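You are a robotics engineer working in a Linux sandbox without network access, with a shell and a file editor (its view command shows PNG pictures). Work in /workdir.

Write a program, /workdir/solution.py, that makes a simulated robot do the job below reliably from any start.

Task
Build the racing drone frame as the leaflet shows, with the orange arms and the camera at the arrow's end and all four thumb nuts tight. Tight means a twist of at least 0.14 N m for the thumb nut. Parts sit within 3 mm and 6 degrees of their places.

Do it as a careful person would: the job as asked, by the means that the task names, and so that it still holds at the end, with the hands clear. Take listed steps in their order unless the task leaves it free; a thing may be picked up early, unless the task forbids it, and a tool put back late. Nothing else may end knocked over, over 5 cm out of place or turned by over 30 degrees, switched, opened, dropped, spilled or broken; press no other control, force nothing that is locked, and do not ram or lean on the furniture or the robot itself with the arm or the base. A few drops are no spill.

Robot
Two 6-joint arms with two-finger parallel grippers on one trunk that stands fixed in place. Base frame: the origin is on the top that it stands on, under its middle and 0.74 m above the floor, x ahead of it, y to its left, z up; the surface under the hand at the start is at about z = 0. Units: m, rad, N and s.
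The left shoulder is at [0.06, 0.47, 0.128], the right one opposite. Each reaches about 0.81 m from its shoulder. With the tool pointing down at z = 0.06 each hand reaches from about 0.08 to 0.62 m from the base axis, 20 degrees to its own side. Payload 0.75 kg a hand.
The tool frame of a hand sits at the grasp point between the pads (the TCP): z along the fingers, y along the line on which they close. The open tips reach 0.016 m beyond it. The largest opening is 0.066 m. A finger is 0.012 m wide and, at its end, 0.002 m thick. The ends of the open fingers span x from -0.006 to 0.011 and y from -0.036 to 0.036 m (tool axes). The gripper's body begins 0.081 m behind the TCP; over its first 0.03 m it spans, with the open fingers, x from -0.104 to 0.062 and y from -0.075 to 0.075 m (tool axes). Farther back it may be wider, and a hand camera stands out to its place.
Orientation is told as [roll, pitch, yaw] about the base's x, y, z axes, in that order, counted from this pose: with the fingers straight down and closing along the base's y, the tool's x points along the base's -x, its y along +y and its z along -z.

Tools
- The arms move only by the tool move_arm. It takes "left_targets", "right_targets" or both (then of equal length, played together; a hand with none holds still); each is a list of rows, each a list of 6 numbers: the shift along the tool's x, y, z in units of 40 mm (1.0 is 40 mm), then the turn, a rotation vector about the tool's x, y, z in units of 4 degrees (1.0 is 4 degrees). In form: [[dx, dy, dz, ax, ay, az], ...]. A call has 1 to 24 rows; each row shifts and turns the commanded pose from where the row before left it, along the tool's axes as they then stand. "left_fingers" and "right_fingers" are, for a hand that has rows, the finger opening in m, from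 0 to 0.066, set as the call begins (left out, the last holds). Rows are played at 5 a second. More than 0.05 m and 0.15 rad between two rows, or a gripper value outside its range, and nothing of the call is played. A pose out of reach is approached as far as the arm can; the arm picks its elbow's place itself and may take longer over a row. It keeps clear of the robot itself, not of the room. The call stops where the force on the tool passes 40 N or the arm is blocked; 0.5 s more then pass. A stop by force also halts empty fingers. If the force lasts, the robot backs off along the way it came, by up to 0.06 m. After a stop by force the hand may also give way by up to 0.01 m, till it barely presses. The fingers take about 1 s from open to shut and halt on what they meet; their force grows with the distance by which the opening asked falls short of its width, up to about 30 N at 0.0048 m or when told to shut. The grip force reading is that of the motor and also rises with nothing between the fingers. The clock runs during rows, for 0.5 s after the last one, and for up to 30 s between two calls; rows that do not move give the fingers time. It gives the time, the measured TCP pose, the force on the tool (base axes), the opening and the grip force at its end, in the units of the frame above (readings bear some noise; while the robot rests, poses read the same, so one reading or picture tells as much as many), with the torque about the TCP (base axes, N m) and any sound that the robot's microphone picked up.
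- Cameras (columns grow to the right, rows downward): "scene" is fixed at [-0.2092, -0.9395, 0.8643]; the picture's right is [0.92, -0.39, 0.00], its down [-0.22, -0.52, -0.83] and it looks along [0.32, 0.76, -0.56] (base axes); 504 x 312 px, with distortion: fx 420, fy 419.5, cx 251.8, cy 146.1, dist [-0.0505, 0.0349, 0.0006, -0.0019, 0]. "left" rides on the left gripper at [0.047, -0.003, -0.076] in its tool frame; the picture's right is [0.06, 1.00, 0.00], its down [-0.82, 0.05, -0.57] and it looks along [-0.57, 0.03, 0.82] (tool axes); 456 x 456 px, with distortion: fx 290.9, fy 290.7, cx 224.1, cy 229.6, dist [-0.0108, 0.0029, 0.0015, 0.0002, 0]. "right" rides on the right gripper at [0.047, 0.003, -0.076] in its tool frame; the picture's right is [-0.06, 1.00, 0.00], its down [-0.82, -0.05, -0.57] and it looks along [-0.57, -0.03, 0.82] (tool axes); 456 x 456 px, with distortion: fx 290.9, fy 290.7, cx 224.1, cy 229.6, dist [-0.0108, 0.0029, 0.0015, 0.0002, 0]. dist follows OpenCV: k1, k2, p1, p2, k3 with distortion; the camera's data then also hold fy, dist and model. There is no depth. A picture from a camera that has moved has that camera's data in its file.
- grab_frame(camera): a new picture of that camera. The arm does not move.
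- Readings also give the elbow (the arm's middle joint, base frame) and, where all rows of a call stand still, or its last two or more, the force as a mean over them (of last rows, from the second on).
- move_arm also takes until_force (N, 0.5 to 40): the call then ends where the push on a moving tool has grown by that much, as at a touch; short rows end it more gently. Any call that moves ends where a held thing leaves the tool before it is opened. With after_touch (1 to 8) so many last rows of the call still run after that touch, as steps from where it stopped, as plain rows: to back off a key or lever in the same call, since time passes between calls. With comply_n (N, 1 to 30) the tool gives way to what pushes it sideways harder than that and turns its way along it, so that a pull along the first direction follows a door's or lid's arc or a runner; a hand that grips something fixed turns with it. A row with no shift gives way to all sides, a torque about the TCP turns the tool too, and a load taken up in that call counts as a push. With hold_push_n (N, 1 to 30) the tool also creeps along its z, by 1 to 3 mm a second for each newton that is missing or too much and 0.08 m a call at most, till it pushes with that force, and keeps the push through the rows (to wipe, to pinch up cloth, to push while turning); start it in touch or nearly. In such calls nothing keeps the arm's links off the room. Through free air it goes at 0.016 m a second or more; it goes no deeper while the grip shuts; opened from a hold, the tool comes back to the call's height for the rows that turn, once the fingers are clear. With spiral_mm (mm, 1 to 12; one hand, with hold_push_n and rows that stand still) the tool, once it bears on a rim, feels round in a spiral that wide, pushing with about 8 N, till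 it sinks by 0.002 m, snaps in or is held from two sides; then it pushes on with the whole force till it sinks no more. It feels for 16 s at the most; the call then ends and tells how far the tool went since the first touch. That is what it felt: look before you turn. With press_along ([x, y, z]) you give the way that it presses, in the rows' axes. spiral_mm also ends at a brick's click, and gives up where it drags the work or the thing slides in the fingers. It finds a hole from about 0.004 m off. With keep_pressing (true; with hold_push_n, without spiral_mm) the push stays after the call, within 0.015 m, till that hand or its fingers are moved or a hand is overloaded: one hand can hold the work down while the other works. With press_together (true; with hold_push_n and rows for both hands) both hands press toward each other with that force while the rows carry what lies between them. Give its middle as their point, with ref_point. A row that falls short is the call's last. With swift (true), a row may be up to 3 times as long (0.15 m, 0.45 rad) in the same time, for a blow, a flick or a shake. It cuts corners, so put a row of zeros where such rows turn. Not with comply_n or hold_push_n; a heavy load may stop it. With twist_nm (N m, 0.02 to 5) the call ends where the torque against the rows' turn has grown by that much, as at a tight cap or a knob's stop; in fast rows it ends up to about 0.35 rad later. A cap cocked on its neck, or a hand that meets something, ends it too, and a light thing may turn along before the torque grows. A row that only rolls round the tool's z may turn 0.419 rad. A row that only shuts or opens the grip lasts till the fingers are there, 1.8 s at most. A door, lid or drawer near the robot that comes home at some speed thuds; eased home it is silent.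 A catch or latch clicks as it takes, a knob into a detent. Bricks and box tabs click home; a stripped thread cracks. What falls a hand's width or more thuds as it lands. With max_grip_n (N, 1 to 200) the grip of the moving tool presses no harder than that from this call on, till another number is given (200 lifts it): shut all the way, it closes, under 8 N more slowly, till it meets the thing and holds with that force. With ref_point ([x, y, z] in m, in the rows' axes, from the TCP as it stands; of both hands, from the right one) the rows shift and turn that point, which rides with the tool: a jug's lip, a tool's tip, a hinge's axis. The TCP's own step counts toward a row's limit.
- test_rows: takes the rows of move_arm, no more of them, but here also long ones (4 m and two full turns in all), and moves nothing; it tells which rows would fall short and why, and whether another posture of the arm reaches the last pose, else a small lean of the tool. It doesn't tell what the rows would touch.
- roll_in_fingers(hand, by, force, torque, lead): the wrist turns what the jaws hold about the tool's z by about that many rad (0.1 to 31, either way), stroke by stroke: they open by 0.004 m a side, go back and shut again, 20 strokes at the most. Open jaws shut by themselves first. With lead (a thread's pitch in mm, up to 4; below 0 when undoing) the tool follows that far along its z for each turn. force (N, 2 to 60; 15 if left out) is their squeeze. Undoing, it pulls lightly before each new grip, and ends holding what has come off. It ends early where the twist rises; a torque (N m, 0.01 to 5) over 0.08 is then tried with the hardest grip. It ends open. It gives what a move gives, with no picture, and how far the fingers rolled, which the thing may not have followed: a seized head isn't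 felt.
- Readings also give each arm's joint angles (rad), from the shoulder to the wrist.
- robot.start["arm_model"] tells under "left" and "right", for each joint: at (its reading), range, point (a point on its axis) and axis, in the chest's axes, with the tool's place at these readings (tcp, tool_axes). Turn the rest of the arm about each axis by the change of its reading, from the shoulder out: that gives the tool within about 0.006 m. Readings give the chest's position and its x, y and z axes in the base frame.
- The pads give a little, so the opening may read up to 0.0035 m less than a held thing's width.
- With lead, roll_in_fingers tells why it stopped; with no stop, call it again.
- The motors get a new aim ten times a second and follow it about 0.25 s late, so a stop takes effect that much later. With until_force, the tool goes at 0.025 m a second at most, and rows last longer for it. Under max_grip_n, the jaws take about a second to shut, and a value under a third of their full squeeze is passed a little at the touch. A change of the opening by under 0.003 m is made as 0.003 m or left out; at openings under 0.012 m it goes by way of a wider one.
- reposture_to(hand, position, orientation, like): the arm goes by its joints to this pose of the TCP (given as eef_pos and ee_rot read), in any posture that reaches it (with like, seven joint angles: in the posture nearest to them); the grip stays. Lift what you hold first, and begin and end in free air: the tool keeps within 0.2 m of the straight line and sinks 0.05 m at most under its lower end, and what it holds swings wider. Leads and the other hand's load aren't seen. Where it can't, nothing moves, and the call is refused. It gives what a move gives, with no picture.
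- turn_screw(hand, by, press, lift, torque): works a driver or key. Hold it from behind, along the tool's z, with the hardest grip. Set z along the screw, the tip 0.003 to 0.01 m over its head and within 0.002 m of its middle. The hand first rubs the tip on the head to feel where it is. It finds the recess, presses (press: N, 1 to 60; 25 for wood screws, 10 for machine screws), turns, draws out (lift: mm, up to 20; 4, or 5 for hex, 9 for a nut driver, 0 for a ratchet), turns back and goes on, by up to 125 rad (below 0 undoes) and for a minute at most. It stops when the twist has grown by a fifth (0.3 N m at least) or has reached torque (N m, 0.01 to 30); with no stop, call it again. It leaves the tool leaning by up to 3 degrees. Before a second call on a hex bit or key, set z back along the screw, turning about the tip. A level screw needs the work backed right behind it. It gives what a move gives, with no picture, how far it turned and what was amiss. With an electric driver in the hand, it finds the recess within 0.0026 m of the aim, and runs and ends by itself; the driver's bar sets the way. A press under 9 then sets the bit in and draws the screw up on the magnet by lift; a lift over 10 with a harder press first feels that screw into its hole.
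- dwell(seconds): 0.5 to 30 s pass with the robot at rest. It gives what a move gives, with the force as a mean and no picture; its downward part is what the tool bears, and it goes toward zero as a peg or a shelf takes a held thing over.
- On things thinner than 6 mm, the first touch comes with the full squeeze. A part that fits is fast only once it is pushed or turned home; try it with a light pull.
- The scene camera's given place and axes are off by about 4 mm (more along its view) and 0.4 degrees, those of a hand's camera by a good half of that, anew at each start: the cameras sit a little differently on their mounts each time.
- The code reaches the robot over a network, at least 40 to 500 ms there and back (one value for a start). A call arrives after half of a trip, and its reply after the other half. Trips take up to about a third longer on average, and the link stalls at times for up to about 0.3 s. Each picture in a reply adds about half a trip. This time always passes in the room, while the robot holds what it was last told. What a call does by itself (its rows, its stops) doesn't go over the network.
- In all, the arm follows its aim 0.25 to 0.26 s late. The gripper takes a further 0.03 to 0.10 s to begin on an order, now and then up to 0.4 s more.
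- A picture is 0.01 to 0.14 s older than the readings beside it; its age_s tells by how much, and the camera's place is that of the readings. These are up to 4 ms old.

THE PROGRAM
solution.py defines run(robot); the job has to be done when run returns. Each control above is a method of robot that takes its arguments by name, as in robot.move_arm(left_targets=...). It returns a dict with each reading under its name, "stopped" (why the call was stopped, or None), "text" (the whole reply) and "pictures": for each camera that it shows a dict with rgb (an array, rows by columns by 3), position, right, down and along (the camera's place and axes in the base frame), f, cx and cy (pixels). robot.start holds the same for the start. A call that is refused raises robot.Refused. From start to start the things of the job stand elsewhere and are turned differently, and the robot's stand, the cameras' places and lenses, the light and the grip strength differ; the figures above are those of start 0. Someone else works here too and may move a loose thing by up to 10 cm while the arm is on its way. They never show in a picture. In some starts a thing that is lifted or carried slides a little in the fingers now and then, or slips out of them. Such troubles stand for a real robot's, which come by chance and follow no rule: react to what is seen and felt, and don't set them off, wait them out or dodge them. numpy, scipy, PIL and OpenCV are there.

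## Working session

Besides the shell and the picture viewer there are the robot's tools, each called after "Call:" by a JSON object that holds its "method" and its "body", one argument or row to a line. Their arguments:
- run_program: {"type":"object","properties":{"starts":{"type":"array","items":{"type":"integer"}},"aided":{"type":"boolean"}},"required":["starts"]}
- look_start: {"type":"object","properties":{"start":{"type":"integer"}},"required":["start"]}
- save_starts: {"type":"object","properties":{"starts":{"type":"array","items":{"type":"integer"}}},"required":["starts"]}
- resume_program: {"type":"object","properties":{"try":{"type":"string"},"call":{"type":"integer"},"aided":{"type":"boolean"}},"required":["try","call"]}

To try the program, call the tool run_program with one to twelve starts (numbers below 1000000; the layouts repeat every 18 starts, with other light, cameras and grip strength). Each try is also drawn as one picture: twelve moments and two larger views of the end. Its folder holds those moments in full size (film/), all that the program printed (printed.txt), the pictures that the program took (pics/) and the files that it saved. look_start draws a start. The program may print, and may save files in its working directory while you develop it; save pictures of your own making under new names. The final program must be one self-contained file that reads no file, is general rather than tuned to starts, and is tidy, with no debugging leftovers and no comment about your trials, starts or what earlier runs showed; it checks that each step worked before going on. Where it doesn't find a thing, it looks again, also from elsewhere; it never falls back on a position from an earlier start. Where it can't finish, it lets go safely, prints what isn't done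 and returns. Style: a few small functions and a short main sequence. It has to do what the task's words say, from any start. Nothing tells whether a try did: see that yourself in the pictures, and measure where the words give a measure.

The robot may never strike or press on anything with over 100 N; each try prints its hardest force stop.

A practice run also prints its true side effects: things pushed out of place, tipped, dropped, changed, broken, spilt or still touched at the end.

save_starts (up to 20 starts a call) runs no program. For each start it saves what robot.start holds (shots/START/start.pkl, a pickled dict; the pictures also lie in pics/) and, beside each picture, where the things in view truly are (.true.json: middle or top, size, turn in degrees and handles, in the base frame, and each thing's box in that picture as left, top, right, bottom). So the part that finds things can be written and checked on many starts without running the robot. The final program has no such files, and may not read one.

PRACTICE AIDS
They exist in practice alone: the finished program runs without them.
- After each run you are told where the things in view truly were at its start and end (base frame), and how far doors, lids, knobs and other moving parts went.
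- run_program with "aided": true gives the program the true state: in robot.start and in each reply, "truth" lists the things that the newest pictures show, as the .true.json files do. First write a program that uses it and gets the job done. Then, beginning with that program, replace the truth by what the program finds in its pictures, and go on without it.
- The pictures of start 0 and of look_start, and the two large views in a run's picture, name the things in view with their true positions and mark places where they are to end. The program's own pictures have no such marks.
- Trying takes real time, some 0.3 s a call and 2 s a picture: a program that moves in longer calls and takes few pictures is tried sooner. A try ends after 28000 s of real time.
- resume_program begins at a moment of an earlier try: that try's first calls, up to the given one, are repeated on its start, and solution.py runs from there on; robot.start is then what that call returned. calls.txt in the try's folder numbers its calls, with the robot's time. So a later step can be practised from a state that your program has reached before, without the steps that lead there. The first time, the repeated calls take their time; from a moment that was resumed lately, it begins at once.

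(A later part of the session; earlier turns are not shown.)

```bash
cd /workdir; cat src/g_bench.py src/h_plan.py
```

```text
# ---------------------------------------------------------------------------------- the bench

MEASURING_ERROR = np.diag(np.square([0.15] * 3 + [0.002] * 3))
SIGHTING_ERROR = np.diag(np.square([2.5, 2.5, 3, 0.015, 0.015, 0.12]))
LYING_FLAT, PROPPED_UP = np.array([60, 60, 0.2, 0.002, 0.002, 0.5]), np.array([60, 60, 4, 0.08, 0.08, 0.5])
GOOD_MATCH, GOOD_SIGHTING, SURPRISING = 0.45, 0.6, 40
JOLT = 3.5  # by how many times its play a part may slide or be pushed between two looks


class Bench:
    """The hands, the parts, and what the cameras have shown of them and of the table."""

    def __init__(self, robot):
        self.belief = Belief()
        self.hands = [Hand(robot, self.belief, side) for side in ('left', 'right')]
        self.parts = [Part(self.belief, kind, SHAPES[kind]) for kind in ['bottom plate'] + [kind for kind, _ in STEPS]]
        self.frame, self.site = self.parts[0], None
        self.fitted = []  # the mounted arms and nuts; the other parts have no play and become one with the frame
        self.shots, self.mat, self.bare, self.foreign = [], *np.zeros((3, *MAP_SIZE), np.float32)
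        for hand in self.hands:
            own = Part(self.belief, 'fingers', Shape(fingers(hand.opening)))
            own.holder = hand
            self.measure(hand, View(robot.start['pictures'][hand.side], []), own)

    def known(self):
        return [part for part in self.parts if part.quality and (self.frame.quality or part.holder is not self.frame)]

    def loose(self, kind=None):
        """The known parts that are still to be mounted."""
        return [part for part in self.known() if part not in (self.frame, *self.fitted) and kind in (None, part.kind)]

    def lost(self):
        return [part for part in self.parts if not part.quality]

    def held(self, hand):
        return [part for part in self.parts if part.holder is hand]

    def nudge(self, share):
        """Allows for a touch of the frame."""
        for part in self.frame, *self.fitted:
            self.belief.loosen(part, share * part.play)

    def offset(self, part, seat):
        """The twist from a seat on the frame to a part."""
        return twist(inv(self.frame.pose() @ seat) @ part.pose())

    def heights(self, *ignored):
        """A height map of all that stands on the table."""
        standing = [(part.shape, part.pose()) for part in self.known()
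                    if part not in ignored and part.holder not in self.hands]
        return np.maximum(self.foreign, relief(standing + ROBOT_PARTS))

    def around(self, hand, part, T):
        """The other known parts near a pose, as (shape, pose in the hand's camera)."""
        return [(other.shape, inv(hand.camera()) @ other.pose()) for other in self.known()
                if other is not part and distance(other.pose(), T) < 200]

    def in_sight(self, hand, view, reach):
        """The known parts within reach of a hand's camera, those with the longest visible outline first."""
        def length(part):
            others = self.around(hand, part, part.pose())
            return outline(view, part.shape, part.seen_from(hand)[0], others, hand.camera()[2, :3]).weights.sum()
        parts = [part for part in self.known() if norm((part.pose() - hand.camera())[:3, 3]) < reach]
        return sorted(parts, key=length, reverse=True)

    def absorb(self, hand, part, found):
        """Corrects the belief by a fit. One that surprises it shows that the part has moved."""
        Z, rows = part.seen_from(hand)
        soften = inv(np.eye(6) + found.information @ MEASURING_ERROR)
        information = soften @ found.information
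        pull = soften @ found.pull + information @ twist(inv(Z) @ found.pose)
        for mover in part.movers():
            scatter = information + information @ self.belief.spread(rows) @ information + 1e-6 * np.eye(6)
            if pull @ inv(scatter) @ pull > SURPRISING and part.quality:
                self.belief.loosen(mover, JOLT * mover.play)
        self.belief.update(rows, information, pull)

    def measure(self, hand, view, part, insist=False):
        """Fits a part where it is believed, or with `insist` also around there. Gives the match, or None if hidden."""
        Z, rows = part.seen_from(hand)
        spread, others, up = self.belief.spread(rows), self.around(hand, part, part.pose()), hand.camera()[2, :3]
        found = fit(view, part.shape, Z, spread, others, up)
        if found and insist and found.match < 0.8:
            moved = JOLT * np.hstack([rows[:, mover.at] * mover.play for mover in part.movers()])
            second = fit(view, part.shape, Z, spread + moved @ moved.T, others, up)
            found = second if second and second.match > found.match + 0.08 else found
        if found and found.match > GOOD_MATCH:
            self.absorb(hand, part, found)
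        return found and found.match

    def watch(self, hand, *parts):
        """Takes a picture and measures these parts and those near by. One that has gone is a setback."""
        view, best = hand.view(), {}
        for part in dict.fromkeys([*self.in_sight(hand, view, 260), *parts]):
            match = self.measure(hand, view, part, insist=part in parts and best.get(part, 0) < 0.7)
            if match is not None:
                best.update({mover: max(match, best.get(mover, 0)) for mover in part.movers()})
        for part in parts:
            if part.quality and best.get(part, 1) < GOOD_MATCH:
                (self.frame if part in self.fitted else part).quality = 0
                raise Setback(f'the {part.kind} is not where it should be')

    def overview(self, hand):
        """Takes a picture from afar and checks the known parts in it. One that fails twice counts as lost."""
        view = hand.view()
        for part in self.in_sight(hand, view, 600):
            match = self.measure(hand, view, part)
            if match is not None and match < 0.3 and part not in self.fitted:
                part.quality = part.quality / 2 if part.quality > GOOD_SIGHTING else 0
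        return view, colour_masks(view)

    def covered(self, hand, view, rim, colour=None):
        """The pixels that the known parts cover, or only their pieces of one colour."""
        return view.silhouette([(s, part.seen_from(hand)[0]) for part in self.known()
                                for s in part.shape.solids if colour in (None, s.colour)], rim)

    def scan(self, hand):
        """Looks for parts that stand upright on the table. A find takes the place of those that were seen worse."""
        view, masks = self.overview(hand)
        camera, finds = hand.camera(), []
        for kind, shape in SHAPES.items():
            for score, T in sightings(view, masks, camera, TABLE, shape, HANDLING[kind].rests[0], 1 if kind in ROUND else 48):
                found = fit(view, shape, inv(camera) @ T, SIGHTING_ERROR, [], camera[2, :3])
                finds += [(score * found.match * (0.7 if abs(T[1, 3]) > 490 else 1), kind, T, found)] if found else []
        for quality, kind, T, found in sorted(finds, key=lambda find: -find[0]):
            alike, area = [part for part in self.parts if part.kind == kind], footprint(SHAPES[kind], T)
            rivals = [part for part in self.known() if distance(part.pose(), T) < 200
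                      and (area & footprint(part.shape, part.pose())).sum() > min(area.sum() / 5, 12)]
            part = min([rival for rival in rivals if rival in alike] or alike, key=lambda part: part.quality)
            if quality > max(GOOD_SIGHTING, *(rival.quality for rival in [part, *rivals])):
                for rival in rivals:
                    rival.quality = 0
                self.admit(hand, part, quality, T, found, LYING_FLAT)
        self.chart(hand, view, masks)

    def seek(self, hand):
        """Looks for the lost parts among the colours that nothing else explains. They may lie any way, on anything."""
        view, masks = self.overview(hand)
        heights = relief([(part.shape, part.pose()) for part in self.known()])
        seats = [(self.frame.pose() @ seat)[:3, 3] for _, seat in STEPS]
        ground = np.r_[np.dstack([TABLE[..., :2], heights]).reshape(-1, 3), seats]
        for part in self.lost():
            unexplained = {name: mask & (name in ('dark', 'steel')) | mask & ~self.covered(hand, view, 7, name)
                           for name, mask in masks.items()}
            unexplained['ground'] = masks['ground'] | self.covered(hand, view, 7)
            find = max(self.candidates(hand, view, unexplained, ground, heights, part), key=lambda find: find[0], default=[0])
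            if find[0] > GOOD_SIGHTING:
                self.admit(hand, part, *find)
        self.chart(hand, view, masks)

    def candidates(self, hand, view, masks, ground, heights, part):
        """Fits of a lost part in each way that it can lie, as (quality, pose, fit, how it may stray from that pose)."""
        camera = hand.camera()
        for rest in HANDLING[part.kind].rests:
            count = 1 if part.kind in ROUND and rest[2, 2] ** 2 > 0.5 else 48
            for score, T in sightings(view, masks, camera, ground, part.shape, rest, count):
                sigmas = PROPPED_UP if heights[footprint(part.shape, T)].any() else LYING_FLAT
                error = np.diag(np.square(sigmas * (0, 0, 1, 1, 1, 0)))
                turn = adjoint(pose(0, 0, 0, *-twist(T)[3:]))
                found = fit(view, part.shape, inv(camera) @ T, turn @ (SIGHTING_ERROR + error) @ turn.T,
                            self.around(hand, part, T), camera[2, :3])
                if found:
                    yield score * found.match * (0.7 if abs(T[1, 3]) > 490 else 1), T, found, sigmas

    def admit(self, hand, part, quality, T, found, sigmas):
        part.quality = 0
        part.place(None, T, sigmas)
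        self.absorb(hand, part, found)
        part.quality = quality

    def chart(self, hand, view, masks):
        """Adds a picture to the table's map, and draws that anew with what is known by now of the arms' errors."""
        layers = np.dstack([masks['ground'] | self.covered(hand, view, 17), masks['white']])
        self.shots.append((hand, hand.joints + hand.drift, view, layers))
        seen = np.zeros((*MAP_SIZE, 2), np.uint8)
        for hand, joints, view, layers in self.shots:
            camera = forward(hand.shoulder, joints + hand.offset)[0] @ hand.mount
            seen |= sample(layers, view.pixels(apply(inv(camera), TABLE)), cv2.INTER_NEAREST)
        self.mat, white = patches(seen[..., 0] == 0, 2, 2) == 0, seen[..., 1] > 0
        self.bare = patches(~self.mat & ~(white & (TABLE[..., 0] < WHITE_STRIP)), 2, 2) == 0
        self.foreign = foreign_heights(self.mat, white)


# ---------------------------------------------------------------------------------- plans

Plan = namedtuple('Plan', 'part hand alias grasp goal')
CLEARANCE = 11  # how much wider than a part the fingers open


def by_distance(bench, T):
    """The hands, the one with the nearer shoulder first."""
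    return sorted(bench.hands, key=lambda hand: distance(T, pose(*hand.shoulder)))


def mounting_hands(bench, kind):
    """The hands that have to reach all seats of a kind."""
    return bench.hands[:1] if kind.endswith('arm') else bench.hands


def room_for(bench, part, width):
    return Room(bench.heights(part), width + CLEARANCE)


def best_plan(bench, part, grasps, goals):
    """The cheapest way to carry a part to one of the goals. Both they and the plan come with their cost."""
    plans = []
    for held in grasps:
        room = room_for(bench, part, held.width)
        for hand in bench.hands:
            taking, alias = cheapest((room.cost(hand, part.pose() @ alias @ held.tool), alias)
                                     for alias in HANDLING[part.kind].aliases)
            if taking < np.inf:
                leaving, goal = cheapest(goals, lambda goal: room.cost(hand, goal @ held.tool))
                lean = norm((part.pose() @ alias @ held.tool)[:2, 2])
                effort = distance(part.pose(), pose(*hand.shoulder)) / 200 + 4 * lean
                plans.append((taking + leaving + effort, Plan(part, hand, alias, held, goal)))
    return cheapest(plans)


def seat_choices(kind, seat):
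    """The turns at which a part may go on its seat, as (cost, pose) pairs."""
    if kind in ROUND:
        return [(abs(yaw), seat @ pose(rz=yaw)) for yaw in (0, -0.4, 0.4)]
    return [(0, seat @ alias) for alias in HANDLING[kind].aliases]


def astride(arm, yaw, *leans):
    """Tool poses astride the motor of an arm at this pose, as (cost, pose) pairs. The first lean is best."""
    return [(abs(lean - leans[0]), arm @ grasp(27, MOTOR, 0, 13, yaw, lean).tool) for lean in leans]


def fence_choices(arm):
    """Poses astride a motor that lean out of the other hand's way."""
    return astride(arm, 0, 0.5, 0.65, 0.35)


def site_cost(bench, site, room):
    """How awkward it is to build the frame there."""
    cost = 0
    for kind, seat in STEPS[:5] + STEPS[-4:]:
        for hand in mounting_hands(bench, kind):
            cost += min(extra + room.cost(hand, choice @ held.tool, 20)
                        for extra, choice in seat_choices(kind, site @ seat) for held in HANDLING[kind].grasps)
    for _, seat in STEPS[:4]:
        hand = by_distance(bench, site @ pose(rz=pi) @ seat)[1]
        cost += min(extra + room.cost(hand, tool, 20) for extra, tool in fence_choices(site @ seat))
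    return cost


def choose_site(bench):
    """Where to build: in reach of both hands, with as little as can be in the way."""
    fixed, plate = bench.heights(*bench.parts), bench.frame.pose()
    areas = [footprint(part.shape, part.pose()) for part in bench.loose()]
    sites = [pose(x, y) @ turn for x in range(180, 281, 20) for y in range(-30, 31, 15) for turn in turns(24)]
    options = []
    for site in [plate] * lies_flat(bench.frame) + sites:
        taken = footprint(FINISHED, site, 18)
        chores = sum((taken & area).any() for area in areas) + (site is not plate) + 10 * fixed[taken].any()
        options.append((2 * chores + norm(twist(inv(plate) @ site)[3:]) / 4, site))
    room = Room(fixed, 30)
    return cheapest(options, lambda site: site_cost(bench, site, room))[1]


def lies_flat(part):
    """Whether a part stands upright on the table itself."""
    return abs(part.pose()[2, 3]) < 2.5 and part.pose()[2, 2] > 0.998


def parking_places(bench, part, avoided=()):
    """Free places, beside the site and far from the avoided parts, that are handy for mounting, as (cost, pose) pairs."""
    handling, free = HANDLING[part.kind], bench.bare & (bench.heights(part) == 0) & ~footprint(FINISHED, bench.site)
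    for other in avoided:
        free &= ~footprint(other.shape, other.pose(), 70)
    gaps = CELL * cv2.distanceTransform(free.astype(np.uint8), cv2.DIST_L2, 3)
    room, places = room_for(bench, part, handling.grasps[0].width), []
    lies = [turn @ rest for turn in turns(8) for rest in handling.rests[:1 if lies_flat(part) else None]]
    for x, y in np.mgrid[120:446:25, -450:451:25].reshape(2, -1).T:
        for place in (pose(x, y) @ lie for lie in lies):
            column, row = cells(apply(place, part.shape.edges[::5, :3])).T
            gap = gaps[row, column].min()
            if gap > 15:
                handy = min(room.cost(hand, place @ held.tool, 10)
                            for hand in mounting_hands(bench, part.kind) for held in handling.grasps)
                way = distance(place, part.pose()) + distance(place, bench.site)
                places.append((handy + way / 200 + max(45 - gap, 0) / 12 + 2 * (~bench.mat[row, column]).mean()
                               + 3 * (1 - place[2, 2]), place))
    return places
```

```bash
cd /workdir; cat src/i_moves.py src/j_nuts.py src/k_main.py
```

```text
# ---------------------------------------------------------------------------------- moves

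def aloft(hand, tool, height):
    """A pose over this one at that height or more, drawn in to where the arm reaches."""
    T = tool.copy()
    T[2, 3] = max(T[2, 3], height)
    wrist = T[:3, 3] - WRIST_TO_TCP * T[:3, 2] - hand.shoulder
    T[:2, 3] -= wrist[:2] * max(1 - np.sqrt(594 ** 2 - wrist[2] ** 2) / norm(wrist[:2]), 0)
    return T


def travel(bench, hand, goal, opening=None):
    """Goes up, across by the lowest clear route, and down to the goal."""
    heights, routes = bench.heights(), []
    room = Room(heights + 15 * (heights > 0), OPEN, *(apply(p.local, p.shape.edges[::8, :3]) for p in bench.held(hand)))
    for height in (90, 130, 190):
        start, end = aloft(hand, hand.pose(), height), aloft(hand, goal, height)
        lane = [aloft(hand, pose(np.clip(T[0, 3], 200, 360) - T[0, 3]) @ T, height) for T in (start, end)]
        routes += [(height / 50, [start, end]), (height / 50 + 1, [start, *lane, end])]

    def risk(route):
        return sum(room.cost(hand, T, 30) for a, b in zip(route, route[1:]) for T in leg(hand.shoulder, a, b)) / 3
    hand.go(*cheapest(routes, risk)[1], aloft(hand, goal, 0), opening=opening)


def rest(bench, *hands):
    """Sends hands up to their own sides."""
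    for hand in hands:
        goal = pose(260, hand.shoulder[1], 250) @ DOWN
        if norm((hand.pose() - goal)[:3, 3]) > 60:
            travel(bench, hand, goal)


def make_way(bench, hand):
    rest(bench, *(other for other in bench.hands if other is not hand))


def grips(hand, part):
    """Whether the opening fits the part."""
    return -4 < hand.opening - part.width < 2


def pick(bench, plan):
    """Looks at the part from two heights, grips it, lifts it and sees how it sits in the fingers."""
    part, hand = plan.part, plan.hand
    part.local, part.width, part.turned = part.local @ plan.alias, plan.grasp.width, 0

    def before(gap):
        return part.pose() @ plan.grasp.tool @ pose(z=-gap)
    make_way(bench, hand)
    travel(bench, hand, before(70), OPEN)
    bench.belief.loosen(part, ON_TABLE)
    bench.watch(hand, part)
    first_seen = part.pose()
    hand.go(before(28), opening=part.width + CLEARANCE)
    bench.watch(hand, part)
    if distance(first_seen, part.pose()) > 5:
        raise Setback(f'the {part.kind} is being moved')
    hand.go(before(5))
    if hand.settle(before(0), 0.6) > 4:
        raise Setback(f'the fingers do not get around the {part.kind}')
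    hand.grip(0)
    if not grips(hand, part):
        part.quality = 0
        raise Setback(f'the fingers missed the {part.kind}')
    local = inv(hand.pose()) @ part.pose()
    local[1, 3] = inv(plan.grasp.tool)[1, 3]
    part.place(hand, local, HELD)
    hand.go(pose(z=25) @ hand.pose())
    bench.watch(hand, part)


def lower(hand, part, goal):
    """Presses the held part lightly down onto its goal."""
    hand.go(pose(z=4) @ goal @ inv(part.local), learn=0.2)
    for push in (2, 4.5, 7):
        if push == 2 or (part.pose() - goal)[2, 3] > 1.3:
            hand.go(pose(z=-push) @ goal @ inv(part.local), learn=0)


def let_go(bench, hand, part, holder, where, sigmas):
    """Opens, draws back and sees that the part has stayed."""
    hand.grip(part.width + CLEARANCE)
    part.place(holder, where, sigmas)
    hand.go(aloft(hand, hand.pose() @ pose(z=-45), 0))
    bench.watch(hand, *filter(None, (holder, part)))


def put(bench, hand, part, goal):
    travel(bench, hand, pose(z=20) @ goal @ inv(part.local))
    bench.watch(hand, part)
    lower(hand, part, goal)
    let_go(bench, hand, part, None, goal, 2 * ON_TABLE)


def carry(bench, plan):
    pick(bench, plan)
    put(bench, plan.hand, plan.part, plan.goal)


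def thread_on(bench, hand, part, seat):
    """Feeds the held part over the bolt tips. Tells whether it went on."""
    tips, is_nut = BOLT_TIP - seat[2, 3], part.kind == 'thumb nut'

    def go(height, **options):
        hand.go(bench.frame.pose() @ pose(z=height) @ seat @ inv(part.local), **options)

    def error():
        step = bench.offset(part, seat)
        return norm(step[:2]) + 30 * abs(step[5]) * (part.kind not in ROUND), step[2]
    go(tips + 14)
    bench.watch(hand, bench.frame, part)
    go(tips + 7)
    go(tips + 3)
    bench.watch(hand, bench.frame, part)
    for _ in range(5):
        if error()[0] > 0.6:
            go(tips + 2.5)
    go(tips - 2, learn=0.3)
    go(tips - 7, learn=0)
    if error()[1] > tips - (1 if is_nut else 5):
        go(tips - 10, learn=0)
    bench.nudge(0.25)
    bench.watch(hand, bench.frame, part)
    return error()[0] < 1.2 and error()[1] < tips if is_nut else error()[0] < 2.5 and error()[1] < tips - 4.5


def press_home(bench, hand, part, seat):
    """Slides the held part down where the bolts guide it, and swivels it a little if it stays on top of a pin."""
    guided = seat @ pose(*np.clip(bench.offset(part, seat)[:2], -0.5, 0.5))
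    for swivel in (0, 0, 0.025, -0.025):
        hand.go(bench.frame.pose() @ pose(z=9) @ guided @ inv(part.local), learn=0.3)
        bench.nudge(0.25)
        bench.watch(hand, bench.frame, part)
        lower(hand, part, bench.frame.pose() @ guided @ pose(rz=swivel))
        bench.nudge(0.25)
        bench.watch(hand, bench.frame, part)
        if bench.offset(part, seat)[2] < 2.2:
            return
    raise Setback(f'the {part.kind} does not go down to its seat')


def mount(bench, plan):
    """Brings the held part onto its seat and lets go of it there."""
    part, hand, frame = plan.part, plan.hand, bench.frame
    seat, is_nut = inv(frame.pose()) @ plan.goal, part.kind == 'thumb nut'
    clear = pose(z=BOLT_TIP - seat[2, 3] + 30) @ plan.goal @ inv(part.local)
    room = room_for(bench, part, part.width)
    travel(bench, hand, clear @ min(HANDLING[part.kind].peeks, key=lambda peek: room.cost(hand, clear @ peek)))
    bench.belief.loosen(part, HELD / 3)
    bench.watch(hand, frame, part)
    if not any(thread_on(bench, hand, part, seat) for _ in range(4)):
        raise Setback(f'the {part.kind} does not go over the bolts')
    if not is_nut:
        press_home(bench, hand, part, seat)
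    let_go(bench, hand, part, frame, seat @ pose(z=NUT_RISE * is_nut), HELD)


# ---------------------------------------------------------------------------------- thumb nuts

NUT_GRASP = HANDLING['thumb nut'].grasps[0]
NUT_SEAT, NUT_RISE, PITCH = 43, 4.4, 0.8  # a nut on the bolt's tip is NUT_RISE over its seat
STROKE, FREE_RUN = 5, 35  # most of the wrist's range, and how far a nut turns to just short of its seat
TIGHT, SLIPPING = 0.18, 0.25  # N m: what is asked plus the reading's noise, and about where the pads slip
ARM_PLAY = 0.06  # how far a loose arm can swing on its pins


def around_nut(hand, nut, roll):
    """The upright tool pose on a nut, with the wrist at this roll angle."""
    tool = pose(*nut.pose()[:3, 3]) @ NUT_GRASP.tool
    return tool @ pose(rz=roll - hand.joints_for(tool)[5])


def grip_nut(bench, hand, nut, roll):
    """Opens, winds the wrist back to this roll angle, centres on the nut and grips it."""
    hand.grip(nut.width + CLEARANCE)
    hand.roll(roll - hand.joints[5])
    bench.nudge(0.5)
    bench.watch(hand, nut)
    if (hand.pose() - around_nut(hand, nut, roll))[2, 3] > 10:
        hand.go(pose(z=6) @ around_nut(hand, nut, roll))
    hand.settle(around_nut(hand, nut, roll), 0.8)
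    hand.grip(0)
    if not grips(hand, nut):
        raise Setback('the fingers missed the thumb nut')


def turn_nut(bench, hand, nut, angle, **options):
    before = hand.joints[5]
    hand.roll(angle, PITCH, **options)
    nut.turned += hand.joints[5] - before
    nut.local[2, 3] = max(nut.local[2, 3] - PITCH * (hand.joints[5] - before) / (2 * pi), NUT_SEAT)
    bench.belief.loosen(nut, HELD * (0.1, 0.1, 0.3, 0.1, 0.1, 0))


def long_stroke(bench, hand, nut, angle):
    """Spins the nut by that angle, or until it resists."""
    grip_nut(bench, hand, nut, -angle / 2)
    turn_nut(bench, hand, nut, angle, twist_nm=0.1)


def firm_stroke(bench, hand, nut, roll, idle):
    """Turns the nut in small steps around that roll angle. Gives the highest torque that two steps agree on."""
    grip_nut(bench, hand, nut, roll - 0.45)
    torques, peak = [], 0
    while len(torques) < 7 and peak < SLIPPING and grips(hand, nut):
        turn_nut(bench, hand, nut, 0.13)
        torques.append(hand.torque - idle)
        peak = max(peak, sum(torques[-2:]) / 2)
    return peak


def idle_torque(hand):
    """What the wrist's own friction reads as."""
    torques = []
    for _ in range(10):
        hand.roll(0.13)
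        torques.append(hand.torque)
    return np.mean(torques)


def draw_back(hand, opening):
    hand.grip(opening)
    hand.go(aloft(hand, hand.pose() @ pose(z=-50), 0))


def run_down(bench, nut):
    """Spins a nut most of the way down its bolt."""
    hand = min(bench.hands, key=lambda hand: distance(hand.pose(), nut.pose()))
    make_way(bench, hand)
    travel(bench, hand, pose(z=35) @ around_nut(hand, nut, -STROKE / 2), nut.width + CLEARANCE)
    for _ in range(10):
        if nut.turned < FREE_RUN - 0.5:
            long_stroke(bench, hand, nut, min(STROKE, FREE_RUN - nut.turned))
    draw_back(hand, nut.width + CLEARANCE)
    bench.nudge(0.5)
    bench.watch(hand, bench.frame, nut)


def screw_down(bench, hand, nut):
    """Tightens the nut, with the pads across the fence's push, until two strokes have reached the torque."""
    radial = bench.frame.pose() @ pose(*nut.local[:3, 3], rz=np.arctan2(*nut.local[1::-1, 3])) @ DOWN
    across = (hand.joints_for(radial)[5] + pi / 2) % pi - pi / 2
    travel(bench, hand, pose(z=35) @ around_nut(hand, nut, across - 1.3), nut.width + CLEARANCE)
    idle, peaks = idle_torque(hand), []
    while sum(peak > TIGHT for peak in peaks) < 2:
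        if len(peaks) > 20:
            raise Setback('the thumb nut does not get tight')
        if len(peaks) > 4 and peaks[-1] < 0.06:
            long_stroke(bench, hand, nut, STROKE)
        peaks.append(firm_stroke(bench, hand, nut, across, idle))


def swing_of(bench, corner):
    """How far an arm is turned from the middle of its play."""
    return bench.offset(bench.fitted[corner], STEPS[corner][1])[5]


def grip_motor(bench, hand, corner, swing, choices):
    """Closes a hand on an arm's motor at that swing of the arm. `choices` gives the tool poses for an arm's pose."""
    arm, frame = bench.fitted[corner], bench.frame
    room = Room(bench.heights(arm), 50)
    tool = cheapest(choices(STEPS[corner][1] @ pose(y=9 * swing, rz=swing)),
                    lambda tool: room.cost(hand, frame.pose() @ tool, 20))[1]
    make_way(bench, hand)
    travel(bench, hand, frame.pose() @ tool @ pose(z=-60), 50)
    bench.watch(hand, arm)
    hand.go(frame.pose() @ tool @ pose(z=-8))
    if hand.settle(frame.pose() @ tool, 0.8) > 5:
        raise Setback('the fingers do not get around the motor')
    hand.grip(0)


def straighten(bench, corner):
    """Swings an arm into the middle of its play."""
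    hand = by_distance(bench, bench.fitted[corner].pose() @ pose(MOTOR))[0]
    for _ in range(3):
        grip_motor(bench, hand, corner, 0, lambda arm: astride(arm, pi, 0, 0.3, -0.3))
        draw_back(hand, 50)
        bench.nudge(1)
        bench.watch(hand, bench.frame, bench.fitted[corner])
        if abs(swing_of(bench, corner)) < 0.025:
            return


def tighten(bench, corner, first=False):
    """Tightens a nut while the other hand holds the opposite motor.

    Until the first nut clamps the arms, that hand only holds the frame with its arm at the end of the play.
    """
    nut, opposite = bench.fitted[4 + corner], (corner + 2) % 4
    hand, other = by_distance(bench, nut.pose())
    grip_motor(bench, other, opposite, ARM_PLAY if first else swing_of(bench, opposite), fence_choices)
    screw_down(bench, hand, nut)
    draw_back(hand, nut.width + CLEARANCE)
    draw_back(other, 50)
    bench.nudge(1)
    bench.belief.loosen(nut, HELD * (0, 0, 2, 0, 0, 0))
    bench.watch(hand, bench.frame, nut)
    if nut.local[2, 3] > NUT_SEAT + 3:
        raise Trouble('a thumb nut jams above its seat')


# ---------------------------------------------------------------------------------- the steps

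LOOKOUTS = (360, 480, -0.5), (380, 270, -1.05), (360, 180, 0), (180, 60, 2.1), (200, 240, 1.05)


def lookout(x, y, yaw, z=250):
    return pose(x, y, z, rz=yaw) @ DOWN @ pose(ry=0.26)


def all_lookouts(bench, turn=0.0):
    """Poses from which each hand looks over its half of the table."""
    return [(hand, lookout(x, side * y, side * (yaw + turn))) for hand, side in zip(bench.hands, (1, -1))
            for x, y, yaw in LOOKOUTS]


def survey(bench):
    for hand, tool in all_lookouts(bench):
        make_way(bench, hand)
        hand.go(tool)
        bench.scan(hand, HANDLING, toppled=False)


def find_lost(bench):
    """Looks for each lost part, first around its last place and then all over the table."""
    for part in bench.parts:
        x, y = part.pose()[:2, 3]
        close = [(by_distance(bench, part.pose())[0], lookout(np.clip(x, 170, 380), y, yaw, 190)) for yaw in (0, 1.6, -1.6)]
        wide = sorted(all_lookouts(bench, -0.7) + all_lookouts(bench, 0.7), key=lambda item: distance(item[1], part.pose()))
        for hand, tool in close + wide:
            lost = {other.kind for other in bench.parts if not other.quality}
            if part.kind in lost and Room(bench.heights(), OPEN).cost(hand, aloft(hand, tool, 0)) < 3:
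                make_way(bench, hand)
                travel(bench, hand, tool, OPEN)
                bench.scan(hand, lost, toppled=True)
        if any(other.kind == part.kind and not other.quality for other in bench.parts):
            raise Trouble(f'the {part.kind} is not to be found')


def free_hands(bench):
    """Sets down what a hand still holds, and draws the hands back."""
    for hand in bench.hands:
        for part in bench.held(hand):
            if hand.opening > HANDLING[part.kind].width / 2:
                room = room_for(bench, part)
                put(bench, hand, part, cheapest(parking_places(bench, part),
                                                lambda place: room.cost(hand, place @ inv(part.local), 30))[1])
            else:
                part.holder, part.local, part.quality = None, part.pose(), 0
        if hand.pose()[2, 3] < 100:
            draw_back(hand, hand.opening + CLEARANCE)


def attempt(bench, step, *arguments):
    """Runs a step. After a setback it frees the hands, finds the parts again and starts the step over."""
    for setbacks in range(7):
        try:
            if setbacks:
                free_hands(bench)
            find_lost(bench)
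            return step(bench, *arguments)
        except Setback as setback:
            print(f'Trying again: {setback}.')
    raise Trouble('too many setbacks')


def park(bench, parts):
    """Carries one of these parts to a handy place, or else a neighbour that may be in the fingers' way."""
    neighbours = [other for other in bench.loose() if any(0 < distance(other.pose(), part.pose()) < 130 for part in parts)]
    for part in parts + neighbours:
        handling = HANDLING[part.kind]
        plan = best_plan(bench, part, handling.grasps + handling.other_grasps, parking_places(bench, part))[1]
        if plan:
            return carry(bench, plan)
    raise Trouble(f'the {parts[0].kind} lies where no hand can take it')


def clear_site(bench, margin):
    taken = footprint(FINISHED, bench.site, margin)
    for _ in bench.parts:
        in_the_way = [part for part in bench.loose() if (taken & footprint(part.shape, part.pose())).any()]
        if in_the_way:
            park(bench, in_the_way)


def place_plate(bench):
    """Clears a site that both hands reach well, and moves the bottom plate there."""
    bench.site = choose_site(bench)
    clear_site(bench, 18)
    if not np.allclose(bench.site, bench.frame.pose(), atol=0.1):
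        plan = best_plan(bench, bench.frame, HANDLING['bottom plate'].grasps, [(0, bench.site)])[1]
        if not plan:
            raise Trouble('the bottom plate lies where no hand can take it')
        carry(bench, plan)


def sits_on(bench, part, seat):
    """Whether the part is seen on that seat. A nut counts once it rests on the bolt."""
    limits = np.array([2.5, 2.5, 4.5, 0.1, 0.1, 0.2 if part.kind in ROUND else 0.08])
    limits[2] += NUT_RISE * (part.kind == 'thumb nut')
    return any((abs(bench.offset(part, seat @ alias)) < limits).all() for alias in HANDLING[part.kind].aliases)


def plan_mount(bench, kind, seat):
    """Chooses the handiest part of a kind. If none can go straight to the seat, one is shifted first."""
    for _ in range(5):
        goals = seat_choices(kind, bench.frame.pose() @ seat)
        plan = cheapest(best_plan(bench, part, HANDLING[kind].grasps, goals) for part in bench.loose(kind))[1]
        if plan:
            return plan
        park(bench, bench.loose(kind))
    raise Trouble(f'no hand can bring the {kind} to its seat')


def fit_part(bench, kind, seat):
    """Puts a part of this kind on its seat."""
    if not any(sits_on(bench, part, seat) for part in bench.loose(kind)):
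        bench.site = bench.frame.pose()
        clear_site(bench, 6)
        plan = plan_mount(bench, kind, seat)
        choice = inv(bench.frame.pose()) @ plan.goal
        pick(bench, plan)
        mount(bench, plan._replace(goal=bench.frame.pose() @ choice))
    part = next((part for part in bench.loose(kind) if sits_on(bench, part, seat)), None)
    if not part:
        raise Setback(f'the {kind} is not down on its seat')
    if kind.endswith(('arm', 'nut')):
        part.place(bench.frame, seat @ pose(z=NUT_RISE * (kind == 'thumb nut')), (0.25, 0.25, 0.2, 0.004, 0.004, 0.02))
        part.play = ON_BOLT
        bench.fitted.append(part)
    else:
        bench.parts.remove(part)
        bench.frame.shape = Shape(bench.frame.shape.solids + placed(part.shape.solids, seat))


def run(robot):
    bench = Bench(robot)
    to_do = [('place the bottom plate', place_plate)]
    for kind, seat in STEPS:
        to_do += [(f'fit the {kind}', fit_part, kind, seat)] + [('run it down', run_down)] * (kind == 'thumb nut')
    to_do += [(f'tighten thumb nut {corner + 1}', tighten, corner) for corner in (0, 2, 1, 3)]
    try:
        survey(bench)
        while to_do:
            attempt(bench, *to_do[0][1:])
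            to_do.pop(0)
        rest(bench, *bench.hands)
        print('The frame is built and its four thumb nuts are tight.')
    except (Trouble, Setback, robot.Refused) as trouble:
        print(f'Giving up: {trouble}. Not done: {", ".join(step[0] for step in to_do)}.')
        with suppress(Trouble, Setback, robot.Refused):
            free_hands(bench)
            rest(bench, *bench.hands)
```

```bash
cd /workdir; ls dev; cat dev/wrap.py dev/eng.py dev/dry.py dev/rp.py dev/tracer.py
```

```text
_all.py
base.py
c1.py
c2.py
cs.py
d0.txt
d1.txt
dd.py
dry.py
eng.py
eng0.py
ev.pkl
ev.py
g1.py
g2.py
g3.py
g4.py
g5.py
g6.py
g_deck.pkl
g_orange.pkl
g_plate.pkl
g_top.pkl
jd.npy
kin.py
lay.py
layouts.py
lg.py
m.png
m2.png
m_0.png
m_4.png
m_5.png
m_bot.png
m_cam.png
m_deck.png
m_ora.png
m_orange.png
m_plate.png
m_small.png
m_spa.png
m_thu.png
m_top.png
mk.py
mont.py
p1.py
p2.py
p3.py
p4.py
p5.py
play.py
q1.py
q2.py
q3.py
q4.py
rec.py
rep.pkl
rp.py
s1.py
s2.py
s3.py
s4.py
scenes0.png
scenes1.png
scenes2.png
sn.py
sv.py
t1.py
t10.py
t11.py
t2.py
t3.py
t4.py
t5.py
t6.py
t7.py
t8.py
t9.py
tq.py
tracer.py
tt.py
v1.py
v2.py
v3.py
v4.py
v5.py
v6.py
v7.py
v8.py
wrap.py

# ---- dev only
import pickle, time, traceback, sys
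np.set_printoptions(precision=2,suppress=True,linewidth=170)
class Rec:
    def __init__(s,robot): s.r=robot; s.start=robot.start; s.log=[]; s.Refused=robot.Refused; s.t0=time.time()
    def __getattr__(s,name):
        f=getattr(s.r,name)
        def g(**k):
            r=f(**k); s.log.append((name,k,r))
            if r.get('stopped') and 'torque grew' not in r['stopped']: ev('STOP',r['stopped'][:150])
            return r
        return g
    def dump(s):
        pickle.dump((s.start,s.log),open('log.pkl','wb')); print('calls',len(s.log),'pics',sum(e[0]=='grab_frame' for e in s.log),'real',round(time.time()-s.t0),'cpu',round(time.process_time()))
EV=[]; REC=[None]
def fmt(x):
    if isinstance(x,np.ndarray) and x.shape==(4,4): x=twist(x); return '(%.1f %.1f %.1f|%.2f %.2f %.2f)'%tuple(x)
    if isinstance(x,Part): return x.kind+'#%d'%(x.at.start//6-6)
    if isinstance(x,Hand): return x.side
    if isinstance(x,Plan): return 'plan(%s %s at %s grasp %s goal %s)'%(fmt(x.part),x.hand.side,fmt(x.part.pose()),fmt(x.grasp),fmt(x.goal))
    if isinstance(x,(Bench,View)) or callable(x): return ''
    if isinstance(x,list): return '['+' '.join(map(fmt,x))+']'
    return '%.3f'%x if isinstance(x,float) else str(x)
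def ev(*a): EV.append('%4d '%(len(REC[0].log) if REC[0] else 0)+' '.join(map(fmt,a)))
def traced(name,show=False):
    f=globals()[name]
    def g(*a,**k):
        if not show: ev('>',name,*a)
        try: r=f(*a,**k)
        except (Setback,Trouble) as e: ev('!',name,e); raise
        if show: ev('<',name,*a[1:],'=',r)
        return r
    globals()[name]=g
for n in 'pick put mount thread_on press_home let_go park fit_part tighten straighten straddle run_down screw_down free_hands place_plate grip_nut'.split(): traced(n)
for n in 'spin_nut torque_in_steps choose_site thread_on'.split(): traced(n,True)
_measure,_loosen,_scan,_settle=Bench.measure,Belief.loosen,Bench.scan,Hand.settle
def measure(s,hand,view,part,insist=False):
    Z0=part.seen_from(hand)[0]; m=_measure(s,hand,view,part,insist)
    if insist or (m is not None and m<GOOD_MATCH and sys._getframe(1).f_code.co_name=='watch' and False):
        d=twist(inv(Z0)@part.seen_from(hand)[0]); ev('     see',hand.side[0],part,m,'moved %.1f %.1f %.1f|%.0f %.0f %.0f'%(*d[:3],*d[3:]*1e3))
    return m
def loosen(s,member,*a,**k):
    if sys._getframe(1).f_code.co_name=='absorb': ev('     SURPRISE',member)
    _loosen(s,member,*a,**k)
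def scan(s,hand,kinds,toppled):
    _scan(s,hand,kinds,toppled); ev('scan',hand,hand.pose(),'lost:',[p for p in s.parts if not p.quality])
def settle(s,goal,tol):
    n=len(REC[0].log); r=_settle(s,goal,tol); ev('     settle',len(REC[0].log)-n,r); return r
Bench.measure,Belief.loosen,Bench.scan,Hand.settle=measure,loosen,scan,settle
_offset=Bench.offset
def offset(s,part,seat):
    r=_offset(s,part,seat)
    if sys._getframe(1).f_code.co_name in('press_home','straighten'): ev('     offset',part,r.round(3))
    return r
Bench.offset=offset
_run=run
def run(robot):
    robot=REC[0]=Rec(robot)
    try: _run(robot)
    except Exception: traceback.print_exc(limit=-4)
    open('events.txt','w').write('\n'.join(EV)+'\n'); robot.dump()
import glob,pickle,json,time,sys
_src=''.join(open(f).read() for f in sorted(glob.glob('/workdir/src/[a-z]_*.py')))
open('/workdir/dev/_all.py','w').write(_src)
exec(compile(_src,'/workdir/dev/_all.py','exec'))
from lg import sheet,load
np.set_printoptions(precision=3,suppress=True,linewidth=170)
def overlay(view,items,up,sc=2,crop=False):
    im=cv2.resize(np.clip(view.rgb,0,255).astype(np.uint8),None,fx=sc,fy=sc,interpolation=cv2.INTER_CUBIC); U=[]
    for i,(shape,Z) in enumerate(items):
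        e=outline(view,shape,Z,items[:i]+items[i+1:],up)
        if not len(e.points): continue
        off,cl=edge_offsets(view,e,Z,2); u=view.pixels(apply(Z,e.points)); U.append(u)
        for p,o,c in zip(u,off,cl): cv2.circle(im,tuple((((p+.5)*sc-.5)*16).astype(int)),12,(0,255,0) if c>.4 and abs(o)<0.9 else (255,0,0),-1,cv2.LINE_AA,4)
    if crop and U:
        lo=np.clip(U[0].min(0)-10,0,456).astype(int)*sc; hi=np.clip(U[0].max(0)+10,0,456).astype(int)*sc; im=im[lo[1]:hi[1],lo[0]:hi[0]]
    return im
def truth_pose(t,kind):
    x,y=np.array(t['centre'][:2])*1e3; a=np.radians(t['yaw'])
    if kind=='bottom plate': return pose(x,y,rz=a-pi/2)@pose(-16)
    if kind=='camera deck': return pose(x,y,rz=a-pi/2)@pose(-9)
    if kind.endswith('arm'): return pose(x,y,rz=a)@pose(-34,0,1)@pose(ry=-0.03)
    if kind=='leaflet': return pose(x,y,rz=a+pi/2)
    return pose(x,y,rz=a)
def truth_list(things):
    arms=sorted([t for t in things if t['name']=='motor arm'],key=lambda t:t['centre'][0]); out=[]
    for t in things:
        k=t['name']
        if k=='motor arm': k='orange arm' if arms.index(t)<2 else 'white arm'
        if k=='racing frame leaflet': k='leaflet'
        if k in SHAPES: out.append((k,truth_pose(t,k)))
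    return out
def truth_start(n):
    T=[]
    for f in sorted(glob.glob(f'/workdir/shots/{n%18}/pics/*.true.json')):
        for t in json.load(open(f))['things']:
            if not any(u['name']==t['name'] and u['centre']==t['centre'] for u in T): T.append(t)
    return truth_list(T)
# dry run: perfect kinematics, oracle vision; checks the flow and planning on all layouts
from eng import *
import eng
G=eng.__dict__
def leaflet_pose(n):
    for f in sorted(glob.glob(f'/workdir/shots/{n%18}/pics/*.true.json')):
        for t in json.load(open(f))['things']:
            if 'leaflet' in t['name']: return t
class Dry:
    class Refused(Exception): pass
    def __init__(s,n):
        s.start=pickle.load(open(f'/workdir/shots/{n}/start.pkl','rb')); s.state={k:v for k,v in s.start.items()}; s.calls=0; s.rows=0; s.b=None; s.spin={}; s.aim={}
    def move_arm(s,**k):
        side='left' if 'left_targets' in k else 'right'; h=[h for h in s.b.hands if h.side==side][0]
        T=s.aim.get(side,h.read_pose(s.state)); qa=inverse(h.shoulder,h.read_pose(s.state)); rows=np.array(k[side+'_targets'])*np.repeat([40,np.radians(4)],3); s.calls+=1; s.rows+=len(rows); stop=None
        assert 0<len(rows)<=24
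        for r in rows:
            roll=norm(r[3:5])<1e-6
            assert norm(r[:3])<=50 and norm(r[3:])<=(0.419 if roll else 0.15),r
            T=T@pose(*r)
            q=inverse(h.shoulder,T); err=norm((forward(h.shoulder,q)[0]-T)[:3,3])
            qa=np.clip(qa,q-DEAD_BAND,q+DEAD_BAND)
            if err>3 or (q<h.limits[:,0]-.02).any() or (q>h.limits[:,1]+.02).any(): print('   LIMIT',side,q,err,sys._getframe(3).f_code.co_name,sys._getframe(4).f_code.co_name)
        s.aim[side]=T; T=forward(h.shoulder,qa)[0]
        s.state[side+'_eef_pos']=T[:3,3]/1e3; s.state[side+'_ee_rot']=Rotation.from_matrix((T@inv(DOWN))[:3,:3]).as_euler('xyz')
        if side+'_fingers' in k:
            w=k[side+'_fingers']*1e3
            if w==0:
                p=min(s.b.known(),key=lambda p:min(norm((p.pose()@g-T)[:3,3]) for g in HANDLING[p.kind].grasps)); w=HANDLING[p.kind].width-1; s.cur=p
            s.state[side+'_grip_width']=w/1e3
        tq=0
        if s.state[side+'_grip_width']<0.02 and getattr(s,'cur',None) in s.b.parts and s.cur.kind=='thumb nut' and s.cur.holder is s.b.frame:
            s.spin[s.cur]=s.spin.get(s.cur,0)+rows[:,5].sum(); tq=np.clip(0.17*(s.spin[s.cur]-37),0,.28)
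            if tq>0 and 'twist_nm' in k: stop='torque'; s.aim[side]=T
        s.state[side+'_torque']=-T[:3,2]*tq
        return dict(s.state,stopped=stop)
def dry(n,verbose=False):
    r=Dry(n); pics=[0]; log=[]
    Bench.measure=lambda *a,**k:1.0
    def watch(b,hand,*parts): pics[0]+=1
    Bench.watch=watch
    def survey(b):
        r.b=b
        for k,T in truth_start(n):
            if k=='leaflet': continue
            p=next(p for p in b.parts if p.kind==k and not p.quality); p.local=T; p.quality=1
        for i,p in enumerate(p for p in b.parts if not p.quality): print('  missing',p.kind); p.local=pose(200+50*i,-420); p.quality=1
        t=leaflet_pose(n) or dict(centre=[.6,0]); c=np.array(t['centre'][:2])*1e3
        b.mat=(TABLE[...,0]>WHITE_STRIP-130)&(TABLE[...,0]<c[0]-96)&(abs(TABLE[...,1])<500)
        b.foreign=foreign_heights(~((TABLE[...,0]>c[0]-96)&(abs(TABLE[...,1]-c[1])<210)),TABLE[...,0]<WHITE_STRIP)
    G['survey']=survey
    def carry(b,plan):
        log.append('%s:%s'%(plan.hand.side[0],plan.part.kind[:3])); C(b,plan)
    def pick(b,plan):
        log.append(plan.hand.side[0]); P(b,plan)
    G['carry']=carry; G['pick']=pick
    t0=time.process_time(); run(r)
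    if verbose: return r.b
    print(n,'cpu %.0f calls %d rows %d pics %d'%(time.process_time()-t0,r.calls,r.rows,pics[0]),'site',twist(r.b.frame.pose())[[0,1,5]].round(1),' '.join(log))
C,P=carry,pick
if __name__=='__main__':
    for n in sys.argv[1:]: dry(int(n))
# exact replay of a run with its own code; dumps its trace
import sys,pickle,numpy as np,os
D='/workdir/runs/'+sys.argv[1]
exec(open(D+'/solution.py').read().split('# ---- dev only')[0])
st,L=pickle.load(open(D+'/log.pkl','rb'))
class Fake:
    class Refused(Exception): pass
    def __init__(s): s.start=st; s.i=0
    def __getattr__(s,name):
        def f(**k):
            n,k0,r=L[s.i]; s.i+=1; assert n==name,(s.i,n,name); return r
        return f
F=Fake(); NCALL=lambda:F.i
exec(open('/workdir/dev/tracer.py').read())
try: run(F)
except Exception as e: print('ended',repr(e))
pickle.dump(TR,open(D+'/trace.pkl','wb')); print(F.i,len(L),len(TR))
# records the belief-level events of a run (exec'd after the program's source)
TR=[]; BENCH=[None]
def pid(x): return None if x is None else x.side if isinstance(x,Hand) else x.at.start
def snapshot(b):
    return dict(cov=b.belief.covariance.copy(),hands={h.side:(h.offset.copy(),h.drift.copy(),h.mount.copy(),h.joints.copy()) for h in b.hands},
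                parts={pid(p):(pid(p.holder),p.local.copy(),p.quality) for p in b.parts})
def tr(*e):
    b=BENCH[0]
    if b: TR.append((NCALL(),[pid(p) for p in b.parts],*e))
def hook(owner,name,before=None,after=None):
    f=owner[name] if isinstance(owner,dict) else getattr(owner,name)
    def g(*a,**k):
        caller=sys._getframe(1).f_code.co_name; j=1
        while caller in ('g','loosen','<genexpr>','<lambda>'): j+=1; caller=sys._getframe(j).f_code.co_name
        if before: before(caller,*a,**k)
        r=f(*a,**k)
        if after: after(caller,r,*a,**k)
        return r
    owner.__setitem__(name,g) if isinstance(owner,dict) else setattr(owner,name,g)
def _scanned(c,r,b,*a,**k): BENCH[0]=b; tr('sync',snapshot(b))
hook(Bench,'scan',after=_scanned)
hook(Arm,'take',after=lambda c,r,h,reply: tr('take',h.side))
hook(Hand,'view',after=lambda c,r,h: None)
hook(Bench,'watch',before=lambda c,b,h,*parts,**k: tr('watch',h.side,[pid(p) for p in parts],c,snapshot(b)))
hook(Belief,'loosen',before=lambda c,s,m,sig,*a,**k: c not in ('take','absorb','place','add') and tr('loosen',pid(m),np.array(sig),c))
hook(Part,'place',before=lambda c,p,holder,where,sig: c!='admit' and tr('place',pid(p),pid(holder),where.copy(),np.array(sig),c))
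hook(globals(),'pick',before=lambda c,b,plan: tr('alias',pid(plan.part),plan.alias))
hook(globals(),'mount',before=lambda c,b,plan: tr('mount',pid(plan.part),inv(b.frame.pose())@plan.goal))
hook(globals(),'lower',after=lambda c,r,*a: tr('lower',pid(a[-2]),c,r))
hook(globals(),'turn_nut',after=lambda c,r,b,h,nut,*a,**k: tr('height',pid(nut),nut.local[2,3]))
```

```bash
cd /workdir; cat /tmp/src_020/j_nuts.py; grep -n "def astride" -A8 /tmp/src_020/h_plan.py; grep -n "def grasp" -A4 /tmp/src_020/e_steps.py; grep -n "fence" /tmp/src_020/*.py
```

```text
# ---------------------------------------------------------------------------------- thumb nuts

NUT_RISE, PITCH, STROKE = 4.4, 0.8, 5.4  # a nut starts this high over its seat; a stroke is nearly the wrist's range
FREE_RUN = 25  # so far a nut turns without nearing its seat
TIGHT, TIGHT_AT_SLIP = 0.21, 0.165  # N m, with a margin for the noise of the reading


def around_nut(bench, hand, nut, roll):
    """The upright tool pose on a nut, with the wrist at this roll angle."""
    tool = pose(*nut.pose()[:3, 3]) @ HANDLING[nut.kind].grasps[0]
    return tool @ pose(rz=roll - hand.joints_for(tool)[5])


def grip_nut(bench, hand, nut, roll):
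    """Opens, winds the wrist back to this roll angle, centres on the nut and grips it."""
    hand.grip(HANDLING[nut.kind].width + CLEARANCE)
    hand.roll(roll - hand.joints[5])
    bench.nudge(0.5)
    bench.watch(hand, nut)
    if (hand.pose() - around_nut(bench, hand, nut, roll))[2, 3] > 10:
        hand.go(pose(z=6) @ around_nut(bench, hand, nut, roll))
    hand.settle(around_nut(bench, hand, nut, roll), 0.8)
    hand.grip(0)
    if not grips(hand, nut):
        raise Setback('the fingers missed the thumb nut')


def turn_nut(bench, hand, nut, angle, **options):
    """Turns the gripped nut. Tells whether it went all the way."""
    before = hand.joints[5]
    stopped = hand.roll(angle, PITCH, **options)
    nut.local[2, 3] = max(nut.local[2, 3] - PITCH * (hand.joints[5] - before) / (2 * pi), STEPS[-1][1][2, 3])
    bench.belief.loosen(nut, HELD * (0.1, 0.1, 0.3, 0.1, 0.1, 0))
    if not grips(hand, nut):
        raise Setback('the thumb nut slipped from the fingers')
    return not stopped


def spin_nut(bench, hand, nut):
    """One long stroke. Tells whether the nut ran freely."""
    grip_nut(bench, hand, nut, -STROKE / 2)
    return turn_nut(bench, hand, nut, STROKE, twist_nm=0.1)


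def run_down(bench):
    """Spins the nut that was fitted last most of the way down its bolt."""
    nut = bench.fitted[-1]
    hand = min(bench.hands, key=lambda hand: distance(hand.pose(), nut.pose()))
    travel(bench, hand, pose(z=35) @ around_nut(bench, hand, nut, -STROKE / 2))
    while nut.turned < FREE_RUN and spin_nut(bench, hand, nut):
        nut.turned += STROKE
    draw_back(hand, HANDLING[nut.kind].width + CLEARANCE)


def torque_in_steps(hand, step, limit):
    """Makes up to seven small steps, until the torque passes the limit. Gives the last readings' mean."""
    torques = []
    while len(torques) < 4 or (len(torques) < 7 and np.mean(torques[-4:]) < limit):
        step()
        torques.append(hand.torque)
    return np.mean(torques[-4:])


def screw_down(bench, hand, nut):
    """Runs the nut down in long strokes, and tightens it in short ones with the pads across the fence's push."""
    radial = bench.frame.pose() @ pose(*nut.local[:3, 3], rz=np.arctan2(*nut.local[1::-1, 3])) @ DOWN
    across = (hand.joints_for(radial)[5] + pi / 2) % pi - pi / 2
    idle = np.mean([torque_in_steps(hand, lambda: hand.roll(0.13), np.inf) for _ in range(2)])
    torque = 0
    for _ in range(25):
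        if torque < 0.05 and spin_nut(bench, hand, nut):
            continue
        grip_nut(bench, hand, nut, across - 0.45)
        before, torque = torque, torque_in_steps(hand, lambda: turn_nut(bench, hand, nut, 0.13), idle + TIGHT) - idle
        if torque > TIGHT or min(before, torque) > TIGHT_AT_SLIP:
            return
    raise Setback('the thumb nut does not get tight')


def draw_back(hand, opening):
    hand.grip(opening)
    hand.go(aloft(hand, hand.pose() @ pose(z=-50), 0))


def straddle(bench, hand, arm, choices, opening):
    """Puts a hand astride an arm's motor, and closes it that far. The choices are poses on the frame."""
    room = Room(bench.heights(arm), 50)
    tool = cheapest(choices, lambda tool: room.cost(hand, bench.frame.pose() @ tool, 20))[1]
    make_way(bench, hand)
    travel(bench, hand, bench.frame.pose() @ tool @ pose(z=-60), 50)
    bench.watch(hand, arm)
    hand.go(bench.frame.pose() @ tool @ pose(z=-8))
    if hand.settle(bench.frame.pose() @ tool, 0.8) > 5:
        raise Setback('the fingers do not get around the motor')
    hand.grip(opening)


def straighten(bench, hand, arm, seat):
    """Swings an arm into the middle of its play by closing the fingers on its motor."""
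    for _ in range(3):
        straddle(bench, hand, arm, astride(seat, pi, 0, 0.3, -0.3), 0)
        draw_back(hand, 50)
        bench.nudge(1)
        bench.watch(hand, bench.frame, arm)
        if abs(bench.offset(arm, seat)[5]) < 0.025:
            return


def tighten(bench, corner):
    """Tightens a nut over its straightened arm. The other hand is a fence that keeps the frame from turning."""
    nut, opposite = bench.fitted[4 + corner], (corner + 2) % 4
    hand, other = by_distance(bench, nut.pose())
    straighten(bench, hand, bench.fitted[corner], STEPS[corner][1])
    straddle(bench, other, bench.fitted[opposite], fence_choices(STEPS[opposite][1]), 33)
    travel(bench, hand, pose(z=35) @ around_nut(bench, hand, nut, -STROKE / 2), HANDLING[nut.kind].width + CLEARANCE)
    screw_down(bench, hand, nut)
    draw_back(hand, HANDLING[nut.kind].width + CLEARANCE)
    draw_back(other, 50)
    bench.nudge(1)
    bench.belief.loosen(nut, HELD * (0, 0, 2, 0, 0, 0))
    bench.watch(hand, bench.frame, nut)
    if nut.local[2, 3] > STEPS[-1][1][2, 3] + 3:
        raise Trouble('a thumb nut jams above its seat')
44:def astride(arm, yaw, *leans):
45-    """Tool poses astride the motor of an arm at this pose, as (cost, pose) pairs. The first lean is best."""
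46-    return [(abs(lean - leans[0]), arm @ grasp(79.2, 0, 3, yaw, lean)) for lean in leans]
47-
48-
49-def fence_choices(arm):
50-    """Poses astride a motor that lean out of the other hand's way."""
51-    return astride(arm, 0, 0.5, 0.65, 0.35)
52-
18:def grasp(x, y, tips, yaw=0, lean=0):
19-    """A tool pose on a part, with the fingertips at the given height."""
20-    return pose(x, y, tips + 3, rz=yaw) @ pose(ry=lean) @ pose(z=13) @ DOWN
21-
22-
/tmp/src_020/h_plan.py:49:def fence_choices(arm):
/tmp/src_020/h_plan.py:63:        cost += min(extra + room.cost(hand, tool, 20) for extra, tool in fence_choices(site @ seat))
/tmp/src_020/j_nuts.py:67:    """Runs the nut down in long strokes, and tightens it in short ones with the pads across the fence's push."""
/tmp/src_020/j_nuts.py:112:    """Tightens a nut over its straightened arm. The other hand is a fence that keeps the frame from turning."""
/tmp/src_020/j_nuts.py:116:    straddle(bench, other, bench.fitted[opposite], fence_choices(STEPS[opposite][1]), 33)
```

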